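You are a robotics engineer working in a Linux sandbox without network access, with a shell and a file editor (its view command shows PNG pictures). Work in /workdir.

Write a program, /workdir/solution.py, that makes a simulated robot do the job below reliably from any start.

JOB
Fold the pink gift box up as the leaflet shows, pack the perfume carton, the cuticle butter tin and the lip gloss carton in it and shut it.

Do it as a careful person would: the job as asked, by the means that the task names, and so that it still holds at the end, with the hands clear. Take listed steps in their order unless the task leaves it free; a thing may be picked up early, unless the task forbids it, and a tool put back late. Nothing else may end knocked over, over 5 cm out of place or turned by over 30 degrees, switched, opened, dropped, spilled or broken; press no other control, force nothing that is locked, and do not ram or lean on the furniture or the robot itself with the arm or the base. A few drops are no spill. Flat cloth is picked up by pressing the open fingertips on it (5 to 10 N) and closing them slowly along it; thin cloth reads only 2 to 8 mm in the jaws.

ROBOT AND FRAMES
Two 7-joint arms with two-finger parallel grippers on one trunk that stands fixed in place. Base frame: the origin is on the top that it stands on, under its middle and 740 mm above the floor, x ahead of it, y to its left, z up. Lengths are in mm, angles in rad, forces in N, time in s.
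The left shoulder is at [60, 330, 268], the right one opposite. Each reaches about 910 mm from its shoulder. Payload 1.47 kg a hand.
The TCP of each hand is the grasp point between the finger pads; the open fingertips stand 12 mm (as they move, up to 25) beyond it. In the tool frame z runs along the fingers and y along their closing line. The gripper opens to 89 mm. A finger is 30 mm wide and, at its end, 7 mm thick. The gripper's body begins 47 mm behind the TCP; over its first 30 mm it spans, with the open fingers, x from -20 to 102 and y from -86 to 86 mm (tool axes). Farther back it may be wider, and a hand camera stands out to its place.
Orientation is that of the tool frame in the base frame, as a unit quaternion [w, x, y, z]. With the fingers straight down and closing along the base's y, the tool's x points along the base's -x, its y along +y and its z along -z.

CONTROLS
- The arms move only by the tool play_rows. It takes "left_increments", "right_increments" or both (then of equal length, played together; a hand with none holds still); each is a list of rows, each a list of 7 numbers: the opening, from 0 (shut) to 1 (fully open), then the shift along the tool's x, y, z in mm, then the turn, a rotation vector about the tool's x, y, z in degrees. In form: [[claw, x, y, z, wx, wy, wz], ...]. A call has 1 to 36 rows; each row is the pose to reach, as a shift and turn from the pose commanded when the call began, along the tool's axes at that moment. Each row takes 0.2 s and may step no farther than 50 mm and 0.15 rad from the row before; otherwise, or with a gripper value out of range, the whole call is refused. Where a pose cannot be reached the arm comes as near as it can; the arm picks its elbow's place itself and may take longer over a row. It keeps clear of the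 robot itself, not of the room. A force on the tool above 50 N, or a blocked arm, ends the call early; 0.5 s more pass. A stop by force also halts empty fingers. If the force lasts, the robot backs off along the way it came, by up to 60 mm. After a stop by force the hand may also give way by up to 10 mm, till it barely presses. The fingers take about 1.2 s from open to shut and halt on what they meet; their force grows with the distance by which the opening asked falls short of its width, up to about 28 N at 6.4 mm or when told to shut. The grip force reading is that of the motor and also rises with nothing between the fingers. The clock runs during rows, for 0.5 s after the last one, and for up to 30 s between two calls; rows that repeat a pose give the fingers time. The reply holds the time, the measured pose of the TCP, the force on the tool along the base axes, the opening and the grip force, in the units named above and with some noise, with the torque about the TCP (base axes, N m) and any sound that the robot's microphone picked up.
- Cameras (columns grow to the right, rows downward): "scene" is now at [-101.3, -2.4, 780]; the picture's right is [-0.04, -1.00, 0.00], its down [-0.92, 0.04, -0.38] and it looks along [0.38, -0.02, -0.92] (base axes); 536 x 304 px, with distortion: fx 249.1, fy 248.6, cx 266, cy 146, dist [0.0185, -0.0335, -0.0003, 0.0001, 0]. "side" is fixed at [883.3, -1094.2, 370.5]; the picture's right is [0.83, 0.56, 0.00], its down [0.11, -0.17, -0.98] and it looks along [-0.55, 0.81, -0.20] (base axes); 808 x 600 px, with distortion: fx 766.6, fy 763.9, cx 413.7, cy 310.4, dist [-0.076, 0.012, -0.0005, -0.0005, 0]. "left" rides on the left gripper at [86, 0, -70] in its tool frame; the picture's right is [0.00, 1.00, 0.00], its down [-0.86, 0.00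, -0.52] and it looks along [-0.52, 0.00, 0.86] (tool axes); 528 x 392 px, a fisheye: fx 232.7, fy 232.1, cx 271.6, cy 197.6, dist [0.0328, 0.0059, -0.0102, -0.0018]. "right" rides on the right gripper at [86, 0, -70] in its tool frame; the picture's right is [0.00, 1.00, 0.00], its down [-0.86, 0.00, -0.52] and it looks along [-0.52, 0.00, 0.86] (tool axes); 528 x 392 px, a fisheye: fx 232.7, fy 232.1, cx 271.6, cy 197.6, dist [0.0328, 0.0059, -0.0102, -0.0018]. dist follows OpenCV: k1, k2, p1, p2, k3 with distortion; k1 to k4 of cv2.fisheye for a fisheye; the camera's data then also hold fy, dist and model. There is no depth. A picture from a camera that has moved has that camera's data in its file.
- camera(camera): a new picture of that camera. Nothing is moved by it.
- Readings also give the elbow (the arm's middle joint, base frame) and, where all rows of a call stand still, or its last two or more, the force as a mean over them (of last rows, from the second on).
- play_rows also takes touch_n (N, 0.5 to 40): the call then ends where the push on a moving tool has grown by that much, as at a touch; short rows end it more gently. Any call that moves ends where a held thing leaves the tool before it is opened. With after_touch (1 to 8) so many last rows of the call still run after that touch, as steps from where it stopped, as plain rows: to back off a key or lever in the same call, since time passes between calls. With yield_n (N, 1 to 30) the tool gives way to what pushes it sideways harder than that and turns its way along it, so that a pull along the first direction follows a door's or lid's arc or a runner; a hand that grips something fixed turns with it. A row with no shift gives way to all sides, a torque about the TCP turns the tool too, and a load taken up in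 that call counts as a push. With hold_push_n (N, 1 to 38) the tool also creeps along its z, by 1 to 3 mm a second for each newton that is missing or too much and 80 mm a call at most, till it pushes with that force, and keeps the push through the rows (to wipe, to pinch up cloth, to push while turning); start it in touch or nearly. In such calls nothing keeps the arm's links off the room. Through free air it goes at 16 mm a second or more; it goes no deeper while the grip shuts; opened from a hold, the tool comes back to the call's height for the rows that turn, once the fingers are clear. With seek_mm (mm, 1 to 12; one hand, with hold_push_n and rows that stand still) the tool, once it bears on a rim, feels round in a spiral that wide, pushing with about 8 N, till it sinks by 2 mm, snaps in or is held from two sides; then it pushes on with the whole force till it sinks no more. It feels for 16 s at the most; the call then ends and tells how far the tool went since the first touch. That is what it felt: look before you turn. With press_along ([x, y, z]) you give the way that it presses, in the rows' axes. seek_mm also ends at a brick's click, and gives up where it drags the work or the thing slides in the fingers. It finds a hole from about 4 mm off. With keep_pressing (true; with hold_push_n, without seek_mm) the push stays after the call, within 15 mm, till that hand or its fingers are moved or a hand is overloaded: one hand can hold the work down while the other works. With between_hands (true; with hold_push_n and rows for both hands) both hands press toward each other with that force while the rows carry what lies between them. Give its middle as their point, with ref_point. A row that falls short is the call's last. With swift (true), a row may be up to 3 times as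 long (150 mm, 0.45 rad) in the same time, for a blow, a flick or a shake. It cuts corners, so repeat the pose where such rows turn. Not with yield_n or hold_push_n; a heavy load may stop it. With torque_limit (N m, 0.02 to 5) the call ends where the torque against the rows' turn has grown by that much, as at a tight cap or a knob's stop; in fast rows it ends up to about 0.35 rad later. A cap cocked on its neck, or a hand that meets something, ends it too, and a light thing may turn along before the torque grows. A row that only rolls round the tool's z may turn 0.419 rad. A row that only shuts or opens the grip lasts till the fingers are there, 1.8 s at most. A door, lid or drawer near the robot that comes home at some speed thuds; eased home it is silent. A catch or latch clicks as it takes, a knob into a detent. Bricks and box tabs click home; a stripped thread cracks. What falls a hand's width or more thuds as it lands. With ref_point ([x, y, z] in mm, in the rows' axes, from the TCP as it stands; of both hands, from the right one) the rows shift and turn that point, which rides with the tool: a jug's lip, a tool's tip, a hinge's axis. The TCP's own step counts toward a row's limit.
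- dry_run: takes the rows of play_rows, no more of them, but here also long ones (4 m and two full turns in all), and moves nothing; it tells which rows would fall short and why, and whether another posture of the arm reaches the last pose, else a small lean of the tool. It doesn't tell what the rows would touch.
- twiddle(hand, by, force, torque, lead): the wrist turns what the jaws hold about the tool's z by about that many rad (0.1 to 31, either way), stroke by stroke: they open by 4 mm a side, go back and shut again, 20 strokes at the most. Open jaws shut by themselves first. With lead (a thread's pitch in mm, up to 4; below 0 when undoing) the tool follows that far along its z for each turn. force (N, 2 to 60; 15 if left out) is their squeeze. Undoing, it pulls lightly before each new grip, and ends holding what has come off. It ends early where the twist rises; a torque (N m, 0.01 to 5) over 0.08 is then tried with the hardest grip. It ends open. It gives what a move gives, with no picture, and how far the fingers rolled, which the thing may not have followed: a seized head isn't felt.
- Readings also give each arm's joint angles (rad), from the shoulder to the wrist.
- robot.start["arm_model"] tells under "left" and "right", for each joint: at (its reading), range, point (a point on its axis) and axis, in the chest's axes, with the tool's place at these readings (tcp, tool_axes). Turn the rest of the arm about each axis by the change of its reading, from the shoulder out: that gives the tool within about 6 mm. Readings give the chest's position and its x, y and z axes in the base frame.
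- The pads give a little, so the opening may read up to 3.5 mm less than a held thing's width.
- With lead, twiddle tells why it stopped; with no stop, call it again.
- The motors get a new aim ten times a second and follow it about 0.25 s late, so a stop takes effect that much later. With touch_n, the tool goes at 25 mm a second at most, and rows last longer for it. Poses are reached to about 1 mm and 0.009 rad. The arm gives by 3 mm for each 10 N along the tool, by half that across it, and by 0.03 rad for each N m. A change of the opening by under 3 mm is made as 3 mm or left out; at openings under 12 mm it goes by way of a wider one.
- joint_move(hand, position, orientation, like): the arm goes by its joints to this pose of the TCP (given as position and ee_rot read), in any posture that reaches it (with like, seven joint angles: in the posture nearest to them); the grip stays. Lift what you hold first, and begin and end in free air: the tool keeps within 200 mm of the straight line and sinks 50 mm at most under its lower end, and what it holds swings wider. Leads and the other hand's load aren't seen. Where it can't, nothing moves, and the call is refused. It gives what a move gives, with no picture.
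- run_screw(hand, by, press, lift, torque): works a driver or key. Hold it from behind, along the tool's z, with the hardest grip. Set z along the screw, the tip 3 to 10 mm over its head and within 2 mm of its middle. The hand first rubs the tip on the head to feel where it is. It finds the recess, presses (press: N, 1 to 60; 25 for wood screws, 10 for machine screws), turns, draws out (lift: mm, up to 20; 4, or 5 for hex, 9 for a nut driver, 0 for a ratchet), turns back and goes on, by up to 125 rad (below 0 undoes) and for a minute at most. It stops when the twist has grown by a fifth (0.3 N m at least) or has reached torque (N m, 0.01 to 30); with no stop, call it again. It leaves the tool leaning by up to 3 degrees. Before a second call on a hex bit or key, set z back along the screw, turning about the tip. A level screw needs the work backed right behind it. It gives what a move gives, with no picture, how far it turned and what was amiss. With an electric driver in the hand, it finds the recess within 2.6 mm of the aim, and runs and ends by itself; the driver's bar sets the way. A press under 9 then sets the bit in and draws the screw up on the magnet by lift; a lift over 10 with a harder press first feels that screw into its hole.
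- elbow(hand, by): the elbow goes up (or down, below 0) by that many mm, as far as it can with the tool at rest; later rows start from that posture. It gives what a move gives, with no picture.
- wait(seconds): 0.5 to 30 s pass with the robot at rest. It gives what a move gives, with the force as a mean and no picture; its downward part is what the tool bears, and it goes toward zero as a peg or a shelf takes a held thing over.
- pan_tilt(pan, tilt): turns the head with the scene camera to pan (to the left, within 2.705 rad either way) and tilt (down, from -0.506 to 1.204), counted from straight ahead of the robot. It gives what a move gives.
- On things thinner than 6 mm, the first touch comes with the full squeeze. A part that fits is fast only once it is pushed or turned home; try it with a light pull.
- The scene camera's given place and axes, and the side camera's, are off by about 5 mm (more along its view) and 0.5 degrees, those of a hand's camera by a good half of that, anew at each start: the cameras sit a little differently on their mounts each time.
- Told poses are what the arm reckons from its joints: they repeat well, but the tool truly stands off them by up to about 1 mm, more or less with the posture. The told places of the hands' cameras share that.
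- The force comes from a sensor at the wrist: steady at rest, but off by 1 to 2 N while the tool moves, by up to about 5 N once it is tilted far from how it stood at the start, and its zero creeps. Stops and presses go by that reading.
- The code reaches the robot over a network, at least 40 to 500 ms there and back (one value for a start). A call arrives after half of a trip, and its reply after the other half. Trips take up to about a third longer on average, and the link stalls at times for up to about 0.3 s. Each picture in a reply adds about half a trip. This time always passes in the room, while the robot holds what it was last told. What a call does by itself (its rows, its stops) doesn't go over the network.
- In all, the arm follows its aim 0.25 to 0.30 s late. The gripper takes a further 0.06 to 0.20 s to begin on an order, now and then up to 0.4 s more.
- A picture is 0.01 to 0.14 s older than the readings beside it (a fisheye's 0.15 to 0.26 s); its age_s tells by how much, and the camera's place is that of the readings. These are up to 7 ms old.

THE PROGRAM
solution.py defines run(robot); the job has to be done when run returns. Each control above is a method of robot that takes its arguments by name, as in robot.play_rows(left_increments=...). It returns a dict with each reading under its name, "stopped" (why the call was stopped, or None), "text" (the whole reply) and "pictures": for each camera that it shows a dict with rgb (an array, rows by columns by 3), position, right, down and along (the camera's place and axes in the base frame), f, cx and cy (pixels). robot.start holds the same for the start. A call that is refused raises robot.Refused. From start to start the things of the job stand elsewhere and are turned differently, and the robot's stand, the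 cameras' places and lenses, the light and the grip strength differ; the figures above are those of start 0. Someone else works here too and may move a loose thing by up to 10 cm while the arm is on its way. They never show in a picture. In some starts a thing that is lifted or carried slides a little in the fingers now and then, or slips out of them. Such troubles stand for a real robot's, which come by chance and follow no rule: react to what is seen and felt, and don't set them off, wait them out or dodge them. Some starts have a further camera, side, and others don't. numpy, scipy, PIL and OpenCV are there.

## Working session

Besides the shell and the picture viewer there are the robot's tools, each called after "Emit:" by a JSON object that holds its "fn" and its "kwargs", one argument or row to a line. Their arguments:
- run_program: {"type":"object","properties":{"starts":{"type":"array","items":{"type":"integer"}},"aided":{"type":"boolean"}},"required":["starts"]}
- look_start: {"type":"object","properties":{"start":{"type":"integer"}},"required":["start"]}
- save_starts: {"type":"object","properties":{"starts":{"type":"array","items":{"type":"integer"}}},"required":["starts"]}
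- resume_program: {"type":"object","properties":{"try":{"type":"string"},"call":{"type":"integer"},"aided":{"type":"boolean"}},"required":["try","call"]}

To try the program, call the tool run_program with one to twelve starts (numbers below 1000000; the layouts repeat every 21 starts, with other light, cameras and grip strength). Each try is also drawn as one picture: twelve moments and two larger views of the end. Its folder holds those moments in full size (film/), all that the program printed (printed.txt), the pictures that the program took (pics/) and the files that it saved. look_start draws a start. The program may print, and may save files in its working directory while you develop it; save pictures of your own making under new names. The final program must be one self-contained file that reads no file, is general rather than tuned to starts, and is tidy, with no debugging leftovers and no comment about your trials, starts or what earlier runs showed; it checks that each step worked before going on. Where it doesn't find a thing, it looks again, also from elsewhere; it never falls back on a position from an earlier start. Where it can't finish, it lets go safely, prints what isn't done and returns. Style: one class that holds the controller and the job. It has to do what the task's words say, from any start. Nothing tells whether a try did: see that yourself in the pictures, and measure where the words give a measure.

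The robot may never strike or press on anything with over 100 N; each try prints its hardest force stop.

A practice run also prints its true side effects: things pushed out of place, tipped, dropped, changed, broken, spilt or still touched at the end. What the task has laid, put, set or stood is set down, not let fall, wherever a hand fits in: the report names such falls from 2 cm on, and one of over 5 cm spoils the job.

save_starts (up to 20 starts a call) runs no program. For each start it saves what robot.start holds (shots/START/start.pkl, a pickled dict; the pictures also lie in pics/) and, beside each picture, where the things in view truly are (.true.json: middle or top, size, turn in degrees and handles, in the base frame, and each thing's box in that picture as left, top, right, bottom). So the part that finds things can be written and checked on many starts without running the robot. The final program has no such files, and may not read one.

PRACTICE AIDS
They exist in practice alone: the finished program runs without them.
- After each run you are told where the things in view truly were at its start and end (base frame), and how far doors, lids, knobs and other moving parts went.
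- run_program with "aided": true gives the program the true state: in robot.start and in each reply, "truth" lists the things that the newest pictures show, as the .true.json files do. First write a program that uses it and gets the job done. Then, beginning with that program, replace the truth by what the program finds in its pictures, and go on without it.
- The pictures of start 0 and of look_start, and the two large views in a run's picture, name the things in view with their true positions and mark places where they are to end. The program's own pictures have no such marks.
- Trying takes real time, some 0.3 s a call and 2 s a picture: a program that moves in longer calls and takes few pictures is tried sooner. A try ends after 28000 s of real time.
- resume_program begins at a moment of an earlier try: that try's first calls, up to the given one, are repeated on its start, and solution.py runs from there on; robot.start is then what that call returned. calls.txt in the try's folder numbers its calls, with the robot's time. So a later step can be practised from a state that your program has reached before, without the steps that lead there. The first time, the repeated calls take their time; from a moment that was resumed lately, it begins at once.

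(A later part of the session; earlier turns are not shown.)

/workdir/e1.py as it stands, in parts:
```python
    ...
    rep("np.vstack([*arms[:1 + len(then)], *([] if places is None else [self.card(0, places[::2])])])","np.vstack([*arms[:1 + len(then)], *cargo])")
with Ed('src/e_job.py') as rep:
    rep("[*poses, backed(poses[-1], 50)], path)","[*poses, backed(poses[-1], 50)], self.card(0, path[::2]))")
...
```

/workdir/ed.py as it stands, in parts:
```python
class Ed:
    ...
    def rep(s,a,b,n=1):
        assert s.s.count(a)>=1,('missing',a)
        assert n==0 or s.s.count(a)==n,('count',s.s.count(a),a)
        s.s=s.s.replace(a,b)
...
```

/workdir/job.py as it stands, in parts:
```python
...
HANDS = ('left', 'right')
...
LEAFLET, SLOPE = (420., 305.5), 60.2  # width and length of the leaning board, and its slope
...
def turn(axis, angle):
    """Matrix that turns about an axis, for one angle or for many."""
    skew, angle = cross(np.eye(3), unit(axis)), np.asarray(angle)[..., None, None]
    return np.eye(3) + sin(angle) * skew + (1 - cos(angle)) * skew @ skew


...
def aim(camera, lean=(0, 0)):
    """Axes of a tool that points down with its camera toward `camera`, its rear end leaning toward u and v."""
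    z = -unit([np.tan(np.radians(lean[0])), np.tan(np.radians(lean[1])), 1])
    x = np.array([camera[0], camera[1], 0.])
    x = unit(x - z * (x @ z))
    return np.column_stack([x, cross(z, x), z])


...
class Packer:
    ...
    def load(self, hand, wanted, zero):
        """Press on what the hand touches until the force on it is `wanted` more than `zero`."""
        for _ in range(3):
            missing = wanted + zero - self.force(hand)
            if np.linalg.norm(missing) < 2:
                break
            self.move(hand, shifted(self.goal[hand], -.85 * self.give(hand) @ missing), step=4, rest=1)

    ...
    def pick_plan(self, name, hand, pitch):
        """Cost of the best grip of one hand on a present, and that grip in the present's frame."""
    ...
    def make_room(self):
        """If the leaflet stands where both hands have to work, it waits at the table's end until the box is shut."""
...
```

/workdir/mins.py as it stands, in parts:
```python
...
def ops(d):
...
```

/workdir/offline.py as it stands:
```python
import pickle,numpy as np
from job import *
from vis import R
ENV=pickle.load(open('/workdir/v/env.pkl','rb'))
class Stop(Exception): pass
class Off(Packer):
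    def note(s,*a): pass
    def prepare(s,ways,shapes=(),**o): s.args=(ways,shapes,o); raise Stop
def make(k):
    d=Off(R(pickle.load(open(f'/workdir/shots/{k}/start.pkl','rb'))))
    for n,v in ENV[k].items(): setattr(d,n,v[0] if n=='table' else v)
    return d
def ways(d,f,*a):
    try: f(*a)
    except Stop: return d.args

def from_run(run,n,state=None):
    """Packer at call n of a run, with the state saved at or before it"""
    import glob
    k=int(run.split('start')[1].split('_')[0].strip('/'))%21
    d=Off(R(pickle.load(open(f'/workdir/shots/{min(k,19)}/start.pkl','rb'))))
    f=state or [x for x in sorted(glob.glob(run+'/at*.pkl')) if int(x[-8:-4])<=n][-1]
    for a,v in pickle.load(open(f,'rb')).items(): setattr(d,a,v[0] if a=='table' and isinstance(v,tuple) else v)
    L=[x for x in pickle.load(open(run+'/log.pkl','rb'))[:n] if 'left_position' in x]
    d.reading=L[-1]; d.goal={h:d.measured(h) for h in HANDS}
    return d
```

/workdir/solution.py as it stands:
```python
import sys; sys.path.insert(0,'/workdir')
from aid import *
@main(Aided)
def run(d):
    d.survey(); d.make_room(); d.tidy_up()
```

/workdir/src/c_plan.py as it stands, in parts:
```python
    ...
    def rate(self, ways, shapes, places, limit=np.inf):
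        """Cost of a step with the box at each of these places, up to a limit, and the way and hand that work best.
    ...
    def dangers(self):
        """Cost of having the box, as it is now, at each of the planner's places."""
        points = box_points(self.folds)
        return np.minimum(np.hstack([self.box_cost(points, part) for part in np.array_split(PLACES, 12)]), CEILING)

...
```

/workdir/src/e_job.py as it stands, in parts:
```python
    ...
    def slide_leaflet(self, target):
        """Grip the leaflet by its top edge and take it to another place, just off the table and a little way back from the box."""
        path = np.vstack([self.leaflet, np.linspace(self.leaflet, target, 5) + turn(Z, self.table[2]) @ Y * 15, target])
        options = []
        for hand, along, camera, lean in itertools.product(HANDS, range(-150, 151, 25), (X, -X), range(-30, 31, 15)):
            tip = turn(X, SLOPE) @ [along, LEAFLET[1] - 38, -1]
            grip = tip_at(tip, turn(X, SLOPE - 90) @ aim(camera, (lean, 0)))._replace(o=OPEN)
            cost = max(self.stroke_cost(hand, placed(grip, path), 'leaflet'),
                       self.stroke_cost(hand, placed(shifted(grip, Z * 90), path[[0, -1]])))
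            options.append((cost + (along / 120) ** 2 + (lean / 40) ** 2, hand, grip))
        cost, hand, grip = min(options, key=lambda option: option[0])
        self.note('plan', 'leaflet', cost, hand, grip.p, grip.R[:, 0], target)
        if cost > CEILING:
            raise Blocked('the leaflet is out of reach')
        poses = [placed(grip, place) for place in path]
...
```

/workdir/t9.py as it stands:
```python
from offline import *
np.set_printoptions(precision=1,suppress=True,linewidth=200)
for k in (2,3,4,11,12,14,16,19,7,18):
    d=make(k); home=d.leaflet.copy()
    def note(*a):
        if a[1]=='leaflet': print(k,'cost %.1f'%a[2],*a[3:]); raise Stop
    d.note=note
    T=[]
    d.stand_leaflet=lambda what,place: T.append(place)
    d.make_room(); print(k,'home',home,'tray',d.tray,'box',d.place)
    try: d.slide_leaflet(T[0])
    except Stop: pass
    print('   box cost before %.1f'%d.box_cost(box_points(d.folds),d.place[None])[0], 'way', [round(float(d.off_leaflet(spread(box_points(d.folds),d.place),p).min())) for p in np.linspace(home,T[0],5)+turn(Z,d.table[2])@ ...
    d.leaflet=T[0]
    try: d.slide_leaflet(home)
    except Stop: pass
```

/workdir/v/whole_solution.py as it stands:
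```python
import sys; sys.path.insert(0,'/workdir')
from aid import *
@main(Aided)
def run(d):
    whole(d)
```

Emit:
{"fn": "run_program", "kwargs": {
  "starts": [4,18,14],
  "aided": true
}}

```text
start 4: the program ran to its end; ended at 297 s after 136 calls; force stops 0; side effects: none; picture: runs/085_start4/film.png
truly, at the start (base frame, mm): pink gift box middle [102.0, -144.0, 2.0], turned -83.0 degrees; perfume carton middle [203.0, -553.0, 13.0], turned 113.0 degrees; pink gift box inside top [106.0, -143.0, 3.0], turned -83.0 degrees; cuticle butter tin middle [277.0, -521.0, 13.0], turned 113.0 degrees; lip gloss carton middle [139.0, -580.0, 13.0], turned 113.0 degrees; gift box leaflet middle [493.0, -145.0, 133.0], turned -82.0 degrees; present tray middle [212.0, -549.0, 5.0], turned 113.0 degrees; pink gift box tuck flap middle [350.0, -114.0, 2.0], turned to -0.0 degrees (shut 90.0, open 0.0); pink gift box lid middle [270.0, -124.0, 2.0], turned to -0.0 degrees (shut 90.0, open 0.0); pink gift box left lid wing middle [258.0, -19.0, 2.0], turned to 0.0 degrees (shut 90.0, open 0.0); pink gift box right inner wall middle [125.0, -336.0, 2.0], turned to 0.0 degrees (shut 90.0, open 0.0); pink gift box right lid wing middle [283.0, -228.0, 2.0], turned to 0.0 degrees (shut 90.0, open 0.0); pink gift box back wall middle [187.0, -133.0, 2.0], turned to -0.0 degrees (shut 90.0, open 0.0); pink gift box left back ear middle [172.0, -21.0, 2.0], turned to 0.0 degrees (shut 90.0, open 0.0); pink gift box right wall top middle [121.0, -302.0, 2.0], turned to 0.0 degrees (shut 90.0, open 0.0); pink gift box right back ear middle [199.0, -247.0, 2.0], turned to 0.0 degrees (shut 90.0, open 0.0)
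truly, at the end (base frame, mm): pink gift box middle [102.0, -144.0, 2.0], turned -83.0 degrees; perfume carton middle [203.0, -553.0, 13.0], turned 113.0 degrees; pink gift box inside top [106.0, -143.0, 3.0], turned -83.0 degrees; cuticle butter tin middle [277.0, -521.0, 13.0], turned 113.0 degrees; lip gloss carton middle [139.0, -580.0, 13.0], turned 113.0 degrees; pink gift box left lid wing middle [258.0, -19.0, 2.0], turned to 0.0 degrees (shut 90.0, open 0.0); pink gift box lid middle [270.0, -124.0, 2.0], turned to -0.0 degrees (shut 90.0, open 0.0); gift box leaflet middle [492.0, -145.0, 133.0], turned -82.0 degrees; pink gift box tuck flap middle [350.0, -114.0, 2.0], turned to -0.0 degrees (shut 90.0, open 0.0); pink gift box left back ear middle [172.0, -21.0, 2.0], turned to 0.0 degrees (shut 90.0, open 0.0); pink gift box back wall middle [187.0, -133.0, 2.0], turned to -0.0 degrees (shut 90.0, open 0.0); pink gift box right lid wing middle [283.0, -228.0, 2.0], turned to 0.0 degrees (shut 90.0, open 0.0); pink gift box left outer wall middle [87.0, -19.0, 2.0], turned to -0.0 degrees (shut 90.0, open 0.0); pink gift box right back ear middle [199.0, -247.0, 2.0], turned to 0.0 degrees (shut 90.0, open 0.0); pink gift box left wall top middle [83.0, 15.0, 2.0], turned to 0.0 degrees (shut 90.0, open 0.0); pink gift box left inner wall middle [79.0, 49.0, 2.0], turned to 0.0 degrees (shut 90.0, open 0.0)
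truly, parts that move: pink gift box tuck flap turns from 90 (shut) to 0 (open) degrees: -0 at the start, -0 to -0 on the way, -0 at the end; pink gift box lid turns from 90 (shut) to 0 (open) degrees: -0 at the start, -0 to -0 on the way, -0 at the end; pink gift box left lid wing turns from 90 (shut) to 0 (open) degrees: 0 at the start, 0 to 0 on the way, 0 at the end; pink gift box right inner wall turns from 90 (shut) to 0 (open) degrees: 0 at the start, 0 to 0 on the way, 0 at the end; pink gift box right lid wing turns from 90 (shut) to 0 (open) degrees: 0 at the start, 0 to 0 on the way, 0 at the end; pink gift box back wall turns from 90 (shut) to 0 (open) degrees: -0 at the start, -0 to -0 on the way, -0 at the end; pink gift box left back ear turns from 90 (shut) to 0 (open) degrees: 0 at the start, 0 to 0 on the way, 0 at the end; pink gift box right wall top turns from 90 (shut) to 0 (open) degrees: 0 at the start, 0 to 0 on the way, 0 at the end
, 1.962] |  | l[-0. -0. -0.] r[-0. -1. -1.] [ 102. -144.  -83.]
Trying again to move the leaflet aside: the fingers did not come down over the leaflet
#78  view left 0.77 0.77 127 err u-0.3 v-0.8 y-0.4 
#79  view right 0.79 0.85 208 err u-0.6 v-0.8 y-0.6 
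#82  view left 0.75 0.65 306 err u-0.5 v-0.8 y-0.6 
#82 look 3 0.75 [ 102. -144.  -83.] err u-0.5 v-0.8 y-0.6 
#87 square right [ 0.7  0.4  0.   1.1 -0.2  1.6 -2.1] [0.52, 0.398, 0.042, 1.14, -0.016, 1.606, -2.238] |  | l[-0. -0.  0.] r[-0. -0. -0.] [ 102. -144.  -83.]
#93  leaflet 1.14 3 [ 395.6 -156.9  278. ] [ 397.4 -158.4  278. ] 0
#93 STEP move the leaflet aside
#93 leaflet 2.8 right [-112.7  144.4  250.1] [ 0.9 -0.2 -0.4] [ 393.6 -502.2  270.2]
Trying again to move the leaflet aside: the fingers did not come down over the leaflet
#99  view left 0.78 0.78 126 err u-1.2 v-0.6 y-0.5 
#100  view right 0.80 0.82 207 err u-1.1 v-0.7 y-0.6 
#100 look 2 0.80 [ 102. -144.  -83.] err u-1.1 v-0.7 y-0.6 
#104 square right [-0.3 -0.3  0.   2.5  0.3  1.1 -0.1] [-0.258, -0.319, -0.063, 2.534, 0.442, 1.119, -0.23] |  | l[-0. -0.  0.] r[-0. -1. -1.] [ 102. -144.  -83.]
#109  leaflet 1.03 3 [ 395.7 -158.2  278.3] [ 397.4 -158.4  278. ] 0
#109 STEP move the leaflet aside
#109 leaflet 2.8 right [-112.7  144.4  250.1] [ 0.9 -0.2 -0.4] [ 393.6 -502.2  270.2]
Trying again to move the leaflet aside: the fingers did not come down over the leaflet
#114  view left 0.76 0.76 126 err u-1.2 v-0.6 y-0.5 
#115  view right 0.81 0.86 207 err u-1.3 v-0.8 y-0.7 
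#115 look 2 0.81 [ 102. -144.  -83.] err u-1.3 v-0.8 y-0.7 
#123  leaflet 1.05 3 [ 395.7 -158.2  278.3] [ 397.4 -158.4  278. ] 0
#123 STEP move the leaflet aside
#123 leaflet 2.8 right [-112.7  144.4  250.1] [ 0.9 -0.2 -0.4] [ 393.6 -502.2  270.2]
Trying again to move the leaflet aside: the fingers did not come down over the leaflet
#128  view left 0.75 0.75 126 err u-1.1 v-0.5 y-0.6 
#129  view right 0.80 0.84 207 err u-1.0 v-0.8 y-0.7 
#129 look 2 0.80 [ 102. -144.  -83.] err u-1.0 v-0.8 y-0.7 
#136  leaflet 1.05 3 [ 395.4 -158.1  278.2] [ 396.4 -158.4  278. ] 0
BLOCKED 136 could not move the leaflet aside [[0.93, -0.0, 0.02, 1.88, 0.14, 1.37, -0.31], [-0.13, -0.45, -0.16, 2.15, 0.18, 1.51, 0.05]]
         ~^^^    d.survey(); d.make_room(); d.tidy_up()  File "/workdir/job.py", line 1924, in make_room    ~~~~~~~~~~~~~~~~~~^^^^^^^^^^^^^^^^^^^^^^^^^^^^^^^^^    self.ensure(what, lambda: np.linalg.norm((self.locate_leaflet() - place) * [1, 1, 2]) < 18, self.slide_leaflet, place)

start 18: the program ran to its end; ended at 274 s after 103 calls; force stops 0; side effects: none; picture: runs/085_start18/film.png
truly, at the start (base frame, mm): pink gift box middle [55.0, -163.0, 2.0], turned -84.0 degrees; perfume carton middle [92.0, -523.0, 13.0], turned -71.0 degrees; pink gift box inside top [59.0, -163.0, 3.0], turned -84.0 degrees; cuticle butter tin middle [16.0, -549.0, 13.0], turned -71.0 degrees; lip gloss carton middle [158.0, -501.0, 13.0], turned -71.0 degrees; gift box leaflet middle [434.0, -154.0, 133.0], turned -81.0 degrees; pink gift box tuck flap middle [303.0, -135.0, 2.0], turned to -0.0 degrees (shut 90.0, open 0.0); present tray middle [82.0, -527.0, 5.0], turned -71.0 degrees; pink gift box left lid wing middle [211.0, -39.0, 2.0], turned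 to 0.0 degrees (shut 90.0, open 0.0); pink gift box lid middle [223.0, -144.0, 2.0], turned to -0.0 degrees (shut 90.0, open 0.0); pink gift box right lid wing middle [235.0, -248.0, 2.0], turned to 0.0 degrees (shut 90.0, open 0.0)
truly, at the end (base frame, mm): pink gift box middle [55.0, -163.0, 2.0], turned -84.0 degrees; perfume carton middle [92.0, -523.0, 13.0], turned -71.0 degrees; pink gift box inside top [59.0, -163.0, 3.0], turned -84.0 degrees; cuticle butter tin middle [16.0, -549.0, 13.0], turned -71.0 degrees; lip gloss carton middle [158.0, -501.0, 13.0], turned -71.0 degrees; gift box leaflet middle [435.0, -147.0, 133.0], turned -82.0 degrees; pink gift box right lid wing middle [235.0, -248.0, 2.0], turned to 0.0 degrees (shut 90.0, open 0.0); pink gift box tuck flap middle [303.0, -135.0, 2.0], turned to -0.0 degrees (shut 90.0, open 0.0); pink gift box right back ear middle [151.0, -267.0, 2.0], turned to 0.0 degrees (shut 90.0, open 0.0); pink gift box right inner wall middle [77.0, -356.0, 2.0], turned to 0.0 degrees (shut 90.0, open 0.0); pink gift box lid middle [223.0, -144.0, 2.0], turned to -0.0 degrees (shut 90.0, open 0.0); pink gift box left lid wing middle [211.0, -39.0, 2.0], turned to 0.0 degrees (shut 90.0, open 0.0); pink gift box right outer wall middle [69.0, -287.0, 2.0], turned to -0.0 degrees (shut 90.0, open 0.0); present tray middle [82.0, -527.0, 5.0], turned -71.0 degrees
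truly, parts that move: pink gift box tuck flap turns from 90 (shut) to 0 (open) degrees: -0 at the start, -0 to -0 on the way, -0 at the end; pink gift box left lid wing turns from 90 (shut) to 0 (open) degrees: 0 at the start, 0 to 0 on the way, 0 at the end; pink gift box lid turns from 90 (shut) to 0 (open) degrees: -0 at the start, -0 to -0 on the way, -0 at the end; pink gift box right lid wing turns from 90 (shut) to 0 (open) degrees: 0 at the start, 0 to 0 on the way, 0 at the end; pink gift box back wall turns from 90 (shut) to 0 (open) degrees: -0 at the start, -0 to -0 on the way, -0 at the end; pink gift box right back ear turns from 90 (shut) to 0 (open) degrees: 0 at the start, 0 to 0 on the way, 0 at the end; pink gift box left back ear turns from 90 (shut) to 0 (open) degrees: 0 at the start, 0 to 0 on the way, 0 at the end; pink gift box right outer wall turns from 90 (shut) to 0 (open) degrees: -0 at the start, -0 to -0 on the way, -0 at the end
84.]
#21  view right 0.74 0.69 407 err u-1.0 v+1.6 y+0.6 
#23 square right [ 1.3 -0.6  0.   2.4  0.5  1.4  1.1] [1.082, -0.339, 0.291, 2.407, 0.161, 1.23, 1.463] |  | l[-0. -0.  0.] r[-0. -0.  0.] [  55. -163.  -84.]
#25  view right 0.74 0.76 513 err u-1.0 v+1.4 y+0.6 
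#26  view left 0.73 0.67 626 err u-1.0 v+1.5 y+0.5 
#29  view right 0.73 0.73 752 err u-0.1 v+1.4 y+0.5 
#31  view right 0.73 0.68 812 err u-0.2 v+1.6 y+0.5 
#35  view right 0.73 0.75 928 err u+0.0 v+1.8 y+0.5 
#35 look 8 0.73 [  55. -163.  -84.] err u+0.0 v+1.8 y+0.5 
#39 square right [-0.4 -0.5  0.   2.7  0.3  1.1 -0.2] [-0.309, -0.504, -0.099, 2.676, 0.382, 1.173, -0.26] |  | l[-0. -0.  0.] r[ 0.  0. -0.] [  55. -163.  -84.]
#44  leaflet 1.04 3 [ 339.4 -168.8  278.9] [ 338.7 -169.1  279. ] 0
#44 STEP move the leaflet aside
#44 leaflet 0.7 right [-25. 146. 253.] [1. 0. 0.] [ 347.4 -547.3  270.4]
#48 square right [0.5 0.5 0.  1.1 0.  2.1 1.9] [0.394, 0.478, -0.012, 1.058, 0.14, 2.112, 1.838] |  | l[-0. -0. -0.] r[-0.  0. -0.] [  55. -163.  -84.]
#51 gripped 2.8 [0.  0.3 0.1] |  | l[-0. -0.  0.] r[-0.  0.  0.] [  55. -163.  -84.]
#54 slid 2.8 [ 0.3  0.  -2.9] |  | l[-0. -0.  0.] r[-0.  0. -3.] [  55. -163.  -84.]
#55 stood 2.8 [ 1.  -0.1 -1. ] |  | l[-0. -0. -0.] r[ 0.  1. -1.] [  55. -163.  -84.]
#60  view left 0.77 0.77 130 err u-0.1 v+2.0 y+0.3 
#62  view left 0.76 0.76 274 err u-0.6 v+2.2 y+0.4 
#62 look 2 0.76 [  55. -163.  -84.] err u-0.6 v+2.2 y+0.4 
#66 square right [-0.8  0.3  0.   1.3  0.2  1.6  2. ] [-0.642, 0.311, -0.012, 1.265, 0.003, 1.573, 2.14] |  | l[-0.  0. -0.] r[0. 0. 0.] [  55. -163.  -84.]
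#69  leaflet 1.09 3 [ 352.  -549.3  270.8] [ 350.5 -547.   270. ] 0
#77  leaflet 1.09 3 [ 352.1 -549.8  270.9] [ 350.5 -547.   270. ] 0
#77 STEP put the leaflet back
#77 leaflet 0.8 right [ 18.6 145.6 252.2] [1.  0.1 0.2] [ 338.7 -162.7  278.2]
#82 gripped 2.8 [ 0.  -0.8  1.5] |  | l[ 0.  0. -0.] r[ 1. -0.  2.] [  55. -163.  -84.]
#85 slid 2.8 [ 0.2  0.  -2.9] |  | l[-0.  0. -0.] r[-0.  0. -3.] [  55. -163.  -84.]
#86 stood 3.1 [0.8 0.9 1. ] |  | l[-0.  0. -0.] r[-1.  1.  1.] [  55. -163.  -84.]
#91  view right 0.68 0.68 136 err u+0.9 v+1.9 y+0.6 
#92  view left 0.76 0.85 256 err u+0.5 v+2.0 y+0.5 
#92 look 2 0.76 [  55. -163.  -84.] err u+0.5 v+2.0 y+0.5 
#96 square right [-0.4 -0.6  0.   2.7  0.   1.1  0.1] [-0.131, -0.532, -0.265, 2.688, 0.298, 1.141, -0.175] |  | l[-0.  0. -0.] r[ 0.  0. -0.] [  55. -163.  -84.]
#103  leaflet 0.99 3 [ 340.7 -160.8  278.4] [ 339.4 -160.4  278. ] 0

start 14: the program ran to its end; ended at 262 s after 107 calls; force stops 0; side effects: none; picture: runs/085_start14/film.png
truly, at the start (base frame, mm): pink gift box middle [113.0, -123.0, 2.0], turned -86.0 degrees; perfume carton middle [233.0, -525.0, 13.0], turned -132.0 degrees; pink gift box inside top [117.0, -123.0, 3.0], turned -86.0 degrees; cuticle butter tin middle [173.0, -471.0, 13.0], turned -132.0 degrees; lip gloss carton middle [285.0, -571.0, 13.0], turned -132.0 degrees; gift box leaflet middle [491.0, -156.0, 133.0], turned -86.0 degrees; pink gift box tuck flap middle [362.0, -106.0, 2.0], turned to -0.0 degrees (shut 90.0, open 0.0); present tray middle [225.0, -518.0, 5.0], turned -132.0 degrees; pink gift box lid middle [282.0, -111.0, 2.0], turned to -0.0 degrees (shut 90.0, open 0.0); pink gift box left lid wing middle [274.0, -6.0, 2.0],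 turned to 0.0 degrees (shut 90.0, open 0.0); pink gift box right lid wing middle [289.0, -216.0, 2.0], turned to 0.0 degrees (shut 90.0, open 0.0); pink gift box back wall middle [198.0, -117.0, 2.0], turned to -0.0 degrees (shut 90.0, open 0.0); pink gift box left back ear middle [188.0, -4.0, 2.0], turned to 0.0 degrees (shut 90.0, open 0.0); pink gift box right back ear middle [205.0, -231.0, 2.0], turned to 0.0 degrees (shut 90.0, open 0.0); pink gift box right inner wall middle [126.0, -317.0, 2.0], turned to 0.0 degrees (shut 90.0, open 0.0); pink gift box left outer wall middle [104.0, 1.0, 2.0], turned to -0.0 degrees (shut 90.0, open 0.0)
truly, at the end (base frame, mm): pink gift box middle [113.0, -123.0, 2.0], turned -86.0 degrees; perfume carton middle [233.0, -525.0, 13.0], turned -132.0 degrees; pink gift box inside top [117.0, -123.0, 3.0], turned -86.0 degrees; cuticle butter tin middle [173.0, -471.0, 13.0], turned -132.0 degrees; lip gloss carton middle [285.0, -571.0, 13.0], turned -132.0 degrees; gift box leaflet middle [493.0, -154.0, 133.0], turned -87.0 degrees; pink gift box right lid wing middle [289.0, -216.0, 2.0], turned to 0.0 degrees (shut 90.0, open 0.0); present tray middle [225.0, -518.0, 5.0], turned -132.0 degrees; pink gift box right back ear middle [205.0, -231.0, 2.0], turned to 0.0 degrees (shut 90.0, open 0.0); pink gift box right inner wall middle [126.0, -317.0, 2.0], turned to 0.0 degrees (shut 90.0, open 0.0); pink gift box tuck flap middle [362.0, -106.0, 2.0], turned to -0.0 degrees (shut 90.0, open 0.0); pink gift box right wall top middle [124.0, -283.0, 2.0], turned to 0.0 degrees (shut 90.0, open 0.0)
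truly, parts that move: pink gift box tuck flap turns from 90 (shut) to 0 (open) degrees: -0 at the start, -0 to -0 on the way, -0 at the end; pink gift box lid turns from 90 (shut) to 0 (open) degrees: -0 at the start, -0 to -0 on the way, -0 at the end; pink gift box left lid wing turns from 90 (shut) to 0 (open) degrees: 0 at the start, 0 to 0 on the way, 0 at the end; pink gift box right lid wing turns from 90 (shut) to 0 (open) degrees: 0 at the start, 0 to 0 on the way, 0 at the end; pink gift box back wall turns from 90 (shut) to 0 (open) degrees: -0 at the start, -0 to -0 on the way, -0 at the end; pink gift box left back ear turns from 90 (shut) to 0 (open) degrees: 0 at the start, 0 to 0 on the way, 0 at the end; pink gift box right back ear turns from 90 (shut) to 0 (open) degrees: 0 at the start, 0 to 0 on the way, 0 at the end; pink gift box right inner wall turns from 90 (shut) to 0 (open) degrees: 0 at the start, 0 to 0 on the way, 0 at the end
err u+0.4 v+1.0 y+0.2 
#37 look 8 0.75 [ 113. -123.  -86.] err u+0.4 v+1.0 y+0.2 
#43  leaflet 1.18 3 [ 394.5 -161.   273.8] [ 394.7 -162.7  274. ] 0
#43 STEP move the leaflet aside
#43 leaflet 3.0 right [-112.7  144.4  250.1] [ 0.9 -0.2 -0.4] [ 396.1 -498.3  270.5]
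Trying again to move the leaflet aside: the fingers did not come down over the leaflet
#49 square right [ 0.7 -0.6  0.   2.6  0.3  1.3  0.5] [0.63, -0.569, 0.119, 2.567, 0.19, 1.276, 0.658] |  | l[ 0.  0. -0.] r[ 0. -0.  0.] [ 113. -123.  -86.]
#50  view right 0.73 0.73 128 err u+0.4 v+0.1 y+0.0 
#50 look 1 0.73 [ 113. -123.  -86.] err u+0.4 v+0.1 y+0.0 
#54 square right [-0.2 -0.5  0.   2.1  0.   1.5  0.2] [-0.175, -0.433, -0.143, 2.14, 0.192, 1.51, 0.012] |  | l[ 0.  0. -0.] r[ 0. -0. -1.] [ 113. -123.  -86.]
#57  leaflet 1.12 3 [ 394.4 -163.2  273.8] [ 394.7 -162.7  274. ] 0
#57 STEP move the leaflet aside
#57 leaflet 3.0 right [112.7 144.4 250.1] [0.9 0.2 0.4] [ 396.1 -498.3  270.5]
#59 square right [ 0.7  0.7  0.   0.9 -0.8  2.3  1.7] [0.398, 0.62, -0.086, 0.927, -0.415, 2.175, 1.534] |  | l[-0.  0. -0.] r[-0. -1.  0.] [ 113. -123.  -86.]
#62 gripped 2.8 [-0.7  0.1  1.2] |  | l[ 0.  0. -0.] r[ 0. -1.  1.] [ 113. -123.  -86.]
#65 slid 3.2 [ 0.2  0.4 -2.7] |  | l[ 0.  0. -0.] r[-0. -0. -3.] [ 113. -123.  -86.]
#66 stood 3.2 [0.3 0.2 0.2] |  | l[ 0. -0. -0.] r[ 0. -0.  0.] [ 113. -123.  -86.]
#70  view left 0.73 0.73 128 err u-0.1 v+0.9 y+0.2 
#70 look 1 0.73 [ 113. -123.  -86.] err u-0.1 v+0.9 y+0.2 
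#74 square right [-0.7  0.4  0.   1.2  0.2  1.6  2.2] [-0.511, 0.36, -0.028, 1.194, 0.005, 1.585, 2.255] |  | l[-0.  0. -0.] r[ 0. -0. -0.] [ 113. -123.  -86.]
#80  leaflet 1.19 3 [ 399.  -499.6  270.4] [ 397.5 -498.7  271. ] 0
#87  leaflet 1.19 3 [ 398.9 -499.8  270.4] [ 397.5 -498.7  271. ] 0
#87 STEP put the leaflet back
#87 leaflet 3.1 right [112.7 144.4 250.1] [0.9 0.2 0.4] [ 395.9 -159.4  273. ]
#91 gripped 2.8 [-1.  -0.4  0.5] |  | l[-0. -0. -0.] r[ 0. -2.  0.] [ 113. -123.  -86.]
#94 slid 3.2 [ 0.  -0.1 -2.3] |  | l[-0. -0. -0.] r[-0. -0. -2.] [ 113. -123.  -86.]
#95 stood 3.2 [-0.4  0.1 -2.7] |  | l[-0. -0. -0.] r[-0. -1. -3.] [ 113. -123.  -86.]
#100  view right 0.71 0.71 153 err u+0.8 v+1.7 y-0.2 
#100 look 1 0.71 [ 113. -123.  -86.] err u+0.8 v+1.7 y-0.2 
#104 square right [-0.3 -0.5  0.   2.1  0.1  1.5  0.1] [-0.227, -0.431, -0.098, 2.136, 0.206, 1.515, 0.007] |  | l[ 0.  0. -0.] r[-0.  0. -0.] [ 113. -123.  -86.]
#107  leaflet 1.22 3 [ 396.1 -157.8  273.6] [ 396.6 -159.1  273. ] 0
```

```bash
cd /workdir && export OMP_NUM_THREADS=1 && python - <<'E'
from ed import Ed
with Ed('src/e_job.py') as rep:
    rep('''for hand, along, camera, lean in itertools.product(HANDS, range(-150, 151, 25), (X, -X), range(-30, 31, 15)):''','''for hand, along, side, lean in itertools.product(HANDS, range(-150, 151, 25), (1, -1), (0, 15, 30)):''')
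    rep("turn(X, SLOPE - 90) @ aim(camera, (lean, 0)))","turn(X, SLOPE - 90) @ aim(side * X, (-side * lean, 0)))")
E
python build.py; python t9.py | grep -v "home\|box cost"; cat sim.py | head -80; cat mins.py
```

```text
2 cost 2.5 right [-112.7  144.4  250.1] [-0.9  0.2  0.4] [ 389.2 -501.5  270.3]
2 cost 2.6 right [-112.7  144.4  250.1] [-0.9  0.2  0.4] [ 393.1 -141.6  266.3]
3 cost 2.3 right [112.7 144.4 250.1] [0.9 0.2 0.4] [ 392.1 -500.8  269.9]
3 cost 2.3 right [ 87.7 144.4 250.1] [0.9 0.2 0.4] [ 384.8 -169.7  271.4]
4 cost 2.7 right [-112.7  144.4  250.1] [-0.9  0.2  0.4] [ 391.7 -500.3  270.4]
4 cost 2.7 right [-112.7  144.4  250.1] [-0.9  0.2  0.4] [ 393.  -155.4  278.2]
11 cost 2.9 right [-112.7  144.4  250.1] [-0.9  0.2  0.4] [ 392.5 -507.   270.3]
11 cost 2.9 right [112.7 144.4 250.1] [0.9 0.2 0.4] [ 393.  -153.7  269.7]
12 cost 0.9 right [ -6.4 145.6 252.2] [1.  0.1 0.2] [ 391.6 -502.3  269.9]
12 cost 1.2 right [ -6.4 145.6 252.2] [1.  0.1 0.2] [ 369.3 -238.9  252.9]
14 cost 3.1 right [112.7 144.4 250.1] [0.9 0.2 0.4] [ 397.1 -504.2  269.9]
14 cost 3.0 right [112.7 144.4 250.1] [0.9 0.2 0.4] [ 395.5 -161.3  273.4]
16 cost 1.1 right [ 18.6 145.6 252.2] [1.  0.1 0.2] [ 391.3 -504.6  270.1]
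16 cost 1.3 right [ 37.7 144.4 250.1] [0.9 0.2 0.4] [ 378.7 -250.7  263.2]
19 cost 3.0 right [-137.7  144.4  250.1] [-0.9  0.2  0.4] [ 395.8 -500.6  270.1]
19 cost 3.0 right [-137.7  144.4  250.1] [-0.9  0.2  0.4] [ 402.2 -162.9  270.9]
7 cost 0.7 right [-25. 146. 253.] [1. 0. 0.] [ 342.5 -550.2  269.9]
7 cost 0.7 right [ -6.4 145.6 252.2] [1.  0.1 0.2] [ 343.4 -296.8  267. ]
18 cost 0.7 right [-25. 146. 253.] [1. 0. 0.] [ 344.9 -558.2  270. ]
18 cost 0.6 right [ 18.6 145.6 252.2] [1.  0.1 0.2] [ 337.6 -169.4  278.7]
"""kinematic dry run of the whole job: python sim.py k [k..]  -> v/sim/k.txt, states v/sim/k_NNNN.pkl"""
import sys,time,json,os,traceback
from offline import *
import job
from kin import Arm
np.set_printoptions(precision=0,suppress=True,linewidth=200)
os.makedirs('/workdir/v/sim',exist_ok=True)
class Fake:
    class Refused(Exception): pass
    def __init__(s,st):
        s.start=st; s.arm={h:Arm(st,h) for h in HANDS}; s.q={h:np.array(st[h+'_joint angles']) for h in HANDS}; s.o={h:OPEN for h in HANDS}; s.t=0; s.watch=None
        s.cmd={h:s.arm[h].fk(s.q[h])[:2] for h in HANDS}
    def reply(s,text=''):
        r=dict(text=text,stopped=None,t=s.t)
        for h in HANDS:
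            p,R,P,A=s.arm[h].fk(s.q[h]); x,y,z,w=Rotation.from_matrix(R).as_quat()
            r.update({h+'_position':p,h+'_ee_rot':[w,x,y,z],h+'_opening':s.o[h],h+'_gripper_force':20*(s.o[h]<1),h+'_wrist_force':np.zeros(3),h+'_joint angles':s.q[h].tolist()})
        return r
    def play_rows(s,left_increments=None,right_increments=None,**o):
        h,rows=('left',left_increments) if left_increments else ('right',right_increments); p0,R0=s.cmd[h]; text=''
        for k,r in enumerate(rows):
            p,R=p0+R0@r[1:4],R0@Rotation.from_rotvec(np.radians(r[4:])).as_matrix(); s.o[h]=r[0]*OPEN
            s.q[h],e=s.arm[h].ik(p,R,s.q[h],it=6); s.cmd[h]=(p,R); s.t+=.2
            if k%2==0 or k==len(rows)-1: s.watch(h)
            if e>4: text='out of reach'; s.cmd[h]=s.arm[h].fk(s.q[h])[:2]; break
        s.t+=.8; return s.reply(text)
    def wait(s,seconds): s.t+=seconds; return s.reply()
    def joint_move(s,hand,position,orientation,like):
        s.q[hand],e=s.arm[hand].ik(*s.cmd[hand],like,rest=lambda q:np.array(like)-q); s.t+=2; return s.reply()
def caller():
    f=sys._getframe(2); return f.f_code.co_name
class Sim(Packer):
    def __init__(s,k,seed=0):
        st=pickle.load(open(f'/workdir/shots/{k}/start.pkl','rb')); s.k=k; s.n=0; s.out=open(f'/workdir/v/sim/{k}.txt','w'); s.t0=time.process_time()
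        super().__init__(Fake(st)); s.robot.watch=s.watch; s.reading=s.robot.reply(); s.goal={h:s.measured(h) for h in HANDS}; s.rng=np.random.default_rng(seed); s.worst={}; s.flip=0
        T=json.load(open(f'/workdir/shots/{k}/pics/000_scene.true.json'))['things']
        for c in HANDS: T+=json.load(open(f'/workdir/shots/{k}/pics/000_{c}.true.json'))['things']
        s.items={t['name']:(0,np.r_[t['centre'][:2],t['yaw']]) for t in T if t['name'] in PRESENTS}
    def say(s,*a): print(f'#{s.n} [{s.robot.t:.0f}/{time.process_time()-s.t0:.0f}]',*a,file=s.out,flush=True)
    def call(s,c,**a): s.n+=1; return super().call(c,**a)
    def true_balls(s,h):
        p,R,P,A=s.robot.arm[h].fk(s.robot.q[h]); b=s.posture(h,Pose(p,R,s.robot.o[h]))[0]; sh,el,wr=SHOULDER[h],P[3],P[4]; hub=p-R[:,2]*WRIST_BACK
        sg=1 if h=='left' else -1; fore,up=unit(wr-el),unit(el-sh); left=np.array([-np.sin(s.robot.q[h][0]),np.cos(s.robot.q[h][0]),0]); left=unit(job.cross(Z,wr-sh))
        o4,o2,i6=[sg*a*np.sign(a@left) for a in (A[3],A[1],-A[5])]; i6=-abs(1)*sg*A[5]*np.sign(A[5]@left)
        b[16:32+1,:3]=[wr,(wr+hub)/2,wr+60*i6,wr-70*fore+55*i6,*[el+fore*d for d in (80,145,210,280)],el,el+80*o4,el+65*o4+70*fore,*[sh+up*d for d in (110,175,240)],sh-80*o2,sh-65*o2+80*up,sh][:17]
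        return b
    def watch(s,h):
        b=s.true_balls(h); c=s.clearances(h,b); g=s.gap(b[13:],o:=s.true_balls(OTHER[h])); g=min(g,s.gap(b,o[13:]))
        for n,v,lim in zip(('wall','leaf','post','own','arm'),(*c[:4],g),(0,5,0,22,30)):
            if v<lim and v<s.worst.get(h[0]+n,(999,))[0]: s.worst[h[0]+n]=(int(v),s.n,*[round(float(s.robot.q[x][2]),1) for x in HANDS])
    def note(s,*a):
        if a[0]=='step':
            if s.worst: s.say('WORST',s.worst)
            s.worst={}; s.say('STEP',a[1]); s.save()
        elif a[0]=='plan' and (a[1]!='route' or a[3]>2.5): s.say(*[round(float(x),1) if isinstance(x,(float,np.floating)) else x for x in a[1:]])
    KEEP='place folds table leaflet tray goal n doubts presents hints packing_sides busy locked creased clicks caution picked items reading shunned mount_doubt'.split()
    def save(s): pickle.dump({**{k:getattr(s,k) for k in s.KEEP},'robot':{k:getattr(s.robot,k) for k in ('q','o','cmd','t')}},open(f'/workdir/v/sim/{s.k}_{s.n:04d}.pkl','wb'))
    def load_state(s,n):
        D=pickle.load(open(f'/workdir/v/sim/{s.k}_{n:04d}.pkl','rb')); s.robot.__dict__.update(D.pop('robot')); s.__dict__.update(D)
    def view(s,camera,picture=None):
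        if picture: return super().view(camera,picture)
        s.n+=1; s.robot.t+=.5; balls=s.blinds(camera,{h:s.arm(h) for h in HANDS})
        if camera=='scene': return super().view(camera,s.robot.start['pictures']['scene'])
        L,P=s.lenses[camera],s.measured(camera); ax=P.R@L['axes']; eye=P.p+P.R@L['position']
        return {**L,'position':eye,'told':eye,'axes':ax,'right':ax[:,0],'down':ax[:,1],'along':ax[:,2],'balls':balls}
    def scan_creases(s,views,state,*a): return state
    def fit(s,views,shape,frames,colour,state,doubt,expected=None):
        known=np.linalg.inv(block_diag(np.diag(np.square(doubt)),s.mount_doubt)); now,sl=frames(state),s.slopes(shape,frames,state); n=0
        for v in views:
            *_,rates,pixel=s.sight_lines(v,shape,now,sl); known=known+rates.T*(.6/np.hypot(pixel*EDGE_NOISE,MODEL_NOISE)**2)@rates; n+=len(pixel)
        return Fit(state,s.mounts,np.linalg.inv(known),.8,.8,n)
    def survey(s):
        for n,v in ENV[s.k].items(): setattr(s,n,v[0] if n=='table' else v)
        for j,n in enumerate(PRESENTS): s.items.setdefault(n,(0,np.r_[spread(np.array([[(j-1)*75,0,0]]),s.tray)[0,:2],s.tray[2]+90]))
        s.look(calibrate=True)
    def where(s,name):
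        inside,p=s.items[name]; return np.r_[spread(p[None]*[1,1,0],s.place)[0,:2],p[2]+s.place[2]] if inside else p
    def sight(s,name,view,centre,distance,share=0):
        p=s.where(name); ok=np.linalg.norm((p-centre)[:2])<distance and in_sight(view,np.array([[*p[:2],22]]))[0]
        if ok and s.items[name][0]: ok=not covers(BLANK,box_frames(s.box_state()),view['position'],np.array([[*p[:2],22]])-view['position'],.98)[0]
import sys
from why import *
def ops(d):
    yield 'F',{'front':84},d.fold_front,()
    yield 'T',{'tuck':24},d.lift_tuck,()
    yield 'B',{'back':80},d.fold_back,()
    for s,(w,e) in itertools.product((1,-1),((-1,'front ear'),(1,'back ear'))): yield e[0]+'+-'[s<0],{(e,s):82},d.fold_ear,(s,w)
    for s in (-1,1):
        yield 'L',{('inner',s):26},d.lift_side,(s,)
        yield 'R',{},d.roll_side,(s,)
        d.lock(s)
        if s<0: yield 'tip',{'lid':-13},d.tip_lid_back,()
    yield 'CT',{'tuck':88},d.crease_tuck,()
    for s in (1,-1): yield 'W',{('wing',s):89},d.fold_wing,(s,)
    yield 'S',{'lid':76},d.shut_lid,()
if __name__=='__main__':
  for k in sys.argv[1:]:
    d=make(int(k)); out=[]
    for name,res,f,a in ops(d):
        W,S,_=ways(d,f,*a); free=d.dangers()<6; c,ch=d.rate(W,S,PLACES[free],12); j=c.argmin()
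        out.append(f'{name}:{c[j]:.1f}{ch[j][1][0]}{PLACES[free][j].astype(int).tolist()}n{(c<3).sum()}'.replace(' ','')); d.folds.update(res)
    print(k,*out,flush=True)
```

```bash
cd /workdir && export OMP_NUM_THREADS=1 && sed -n 80,140p sim.py; nproc
```

```text
        if ok and s.items[name][0]: ok=not covers(BLANK,box_frames(s.box_state()),view['position'],np.array([[*p[:2],22]])-view['position'],.98)[0]
        if ok: s.presents[name]=p
        return ok
    def pack(s,name):
        super().pack(name); u,v=PRESENTS[name].way[-1][:2]; s.items[name]=(1,np.array([u*s.packing_sides[0],v,90.]))
    def drag(s,spots,shift,twist):
        before=s.place; super().drag(spots,shift,twist); s.place=s.place+(s.place-before)*s.rng.uniform(-.25,.15)+s.rng.normal(0,(2,2,1))
    def move(s,hand,*poses,**o):
        if 'touch_n' in o and sys._getframe(1).f_code.co_name in('touch','pick_up','set_down'):
            g=s.goal[hand]; e=poses[0] if len(poses)>1 else g._replace(p=g.p+(poses[-1].p-g.p)*.5); super().move(hand,e); return 'touch'
        return super().move(hand,*poses,**o)
    def load(s,*a): s.n+=1
    def force(s,hand): s.flip+=10; return np.array([0,0,s.flip])
    def lift_edge(s,*a): super().lift_edge(*a); return True
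    def measured(s,hand):
        P=super().measured(hand); c=sys._getframe(1).f_code.co_name
        return P._replace(o={'square_walls':3,'roll_side':9.3,'check_grip':30,'set_down':30}.get(c,P.o))
    def press(s,hand,force): super().press(hand,force); s.clicks+=2
    def shut_lid(s): super().shut_lid(); s.folds['lid']=75
    def press_lid(s): super().press_lid()
def simulate(k):
    os.system(f'rm -f /workdir/v/sim/{k}_*.pkl'); d=Sim(k); job.print=lambda *a:d.say('PRINT',*a)
    try: d.work()
    except Exception: d.say('CRASH',traceback.format_exc()[-900:])
    d.say('END',d.worst)
if __name__=='__main__':
    for k in sys.argv[1:]: simulate(int(k))
1
```

```bash
cd /workdir && export OMP_NUM_THREADS=1 && cat > t10.py <<'E'
import sys,json
from mins import *
np.set_printoptions(precision=1,suppress=True,linewidth=200)
for k in map(int,sys.argv[1:]):
    d=make(k); T=[]; d.stand_leaflet=lambda what,place: T.append(place); d.make_room(); d.leaflet=T[0]
    TT=[]
    for c in ('scene','left','right'): TT+=json.load(open(f'/workdir/shots/{k}/pics/000_{c}.true.json'))['things']
    d.presents={t['name']:np.r_[t['centre'][:2],t['yaw']] for t in TT if t['name'] in PRESENTS}
    print(k,'pick',{n[:4]:[round(float(d.pick_plan(n,'right',p)[0]),1) for p in (12,21,30)] for n in d.presents})
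    if k not in (7,18,14): continue
    for name,res,f,a in ops(d):
        if name=='S':
            d.reserved=d.way_home
            W,S,_=ways(d,f,*a); free=d.dangers()<6; c,ch=d.rate(W,S,PLACES[free],12); j=c.argmin()
            print(f'{name}:{c[j]:.1f}{ch[j][1][0]}{PLACES[free][j].astype(int).tolist()}n{(c<3).sum()}')
        d.folds.update(res)
E
time python t10.py 7 18 14 2 3 4 11 12 16 19
```

```text
7 pick {'perf': [0.7, 0.6, 0.2], 'cuti': [3.1, 0.5, 0.3], 'lip ': [0.2, 0.2, 0.1]}
S:0.6r[200, -100, 195]n72
18 pick {'perf': [0.4, 0.1, 0.0], 'cuti': [0.8, 0.8, 0.7], 'lip ': [0.2, 0.0, 0.0]}
S:0.8r[200, -120, 195]n13
14 pick {'perf': [0.0, 0.0, 0.0], 'cuti': [1.2, 0.0, 0.0], 'lip ': [0.0, 0.0, 0.4]}
S:0.2r[300, -220, 90]n151
2 pick {'perf': [0.0, 0.0, 2.4], 'cuti': [0.0, 0.0, 0.0], 'lip ': [0.0, 0.0, 1.3]}
3 pick {'perf': [0.0, 0.0, 0.8], 'cuti': [0.0, 0.0, 0.0], 'lip ': [0.0, 0.6, 2.5]}
4 pick {'perf': [0.0, 0.0, 0.9], 'cuti': [0.0, 0.0, 0.0], 'lip ': [0.0, 0.5, 3.8]}
11 pick {'perf': [0.4, 0.0, 0.0], 'cuti': [0.0, 0.0, 0.0], 'lip ': [1.6, 0.1, 0.2]}
12 pick {'perf': [0.5, 0.3, 0.4], 'cuti': [0.0, 0.0, 0.0], 'lip ': [2.9, 1.7, 0.9]}
16 pick {'perf': [0.0, 0.1, 0.2], 'cuti': [0.0, 0.0, 0.0], 'lip ': [0.1, 0.2, 0.4]}
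19 pick {'perf': [0.1, 0.2, 0.3], 'cuti': [1.8, 0.2, 0.1], 'lip ': [0.0, 0.0, 0.0]}
real	0m9.415s
user	0m9.187s
sys	0m0.216s
```

```bash
cd /workdir && cp v/whole_solution.py solution.py && cp -r src v/src_1030
```

```text
(no output)
```

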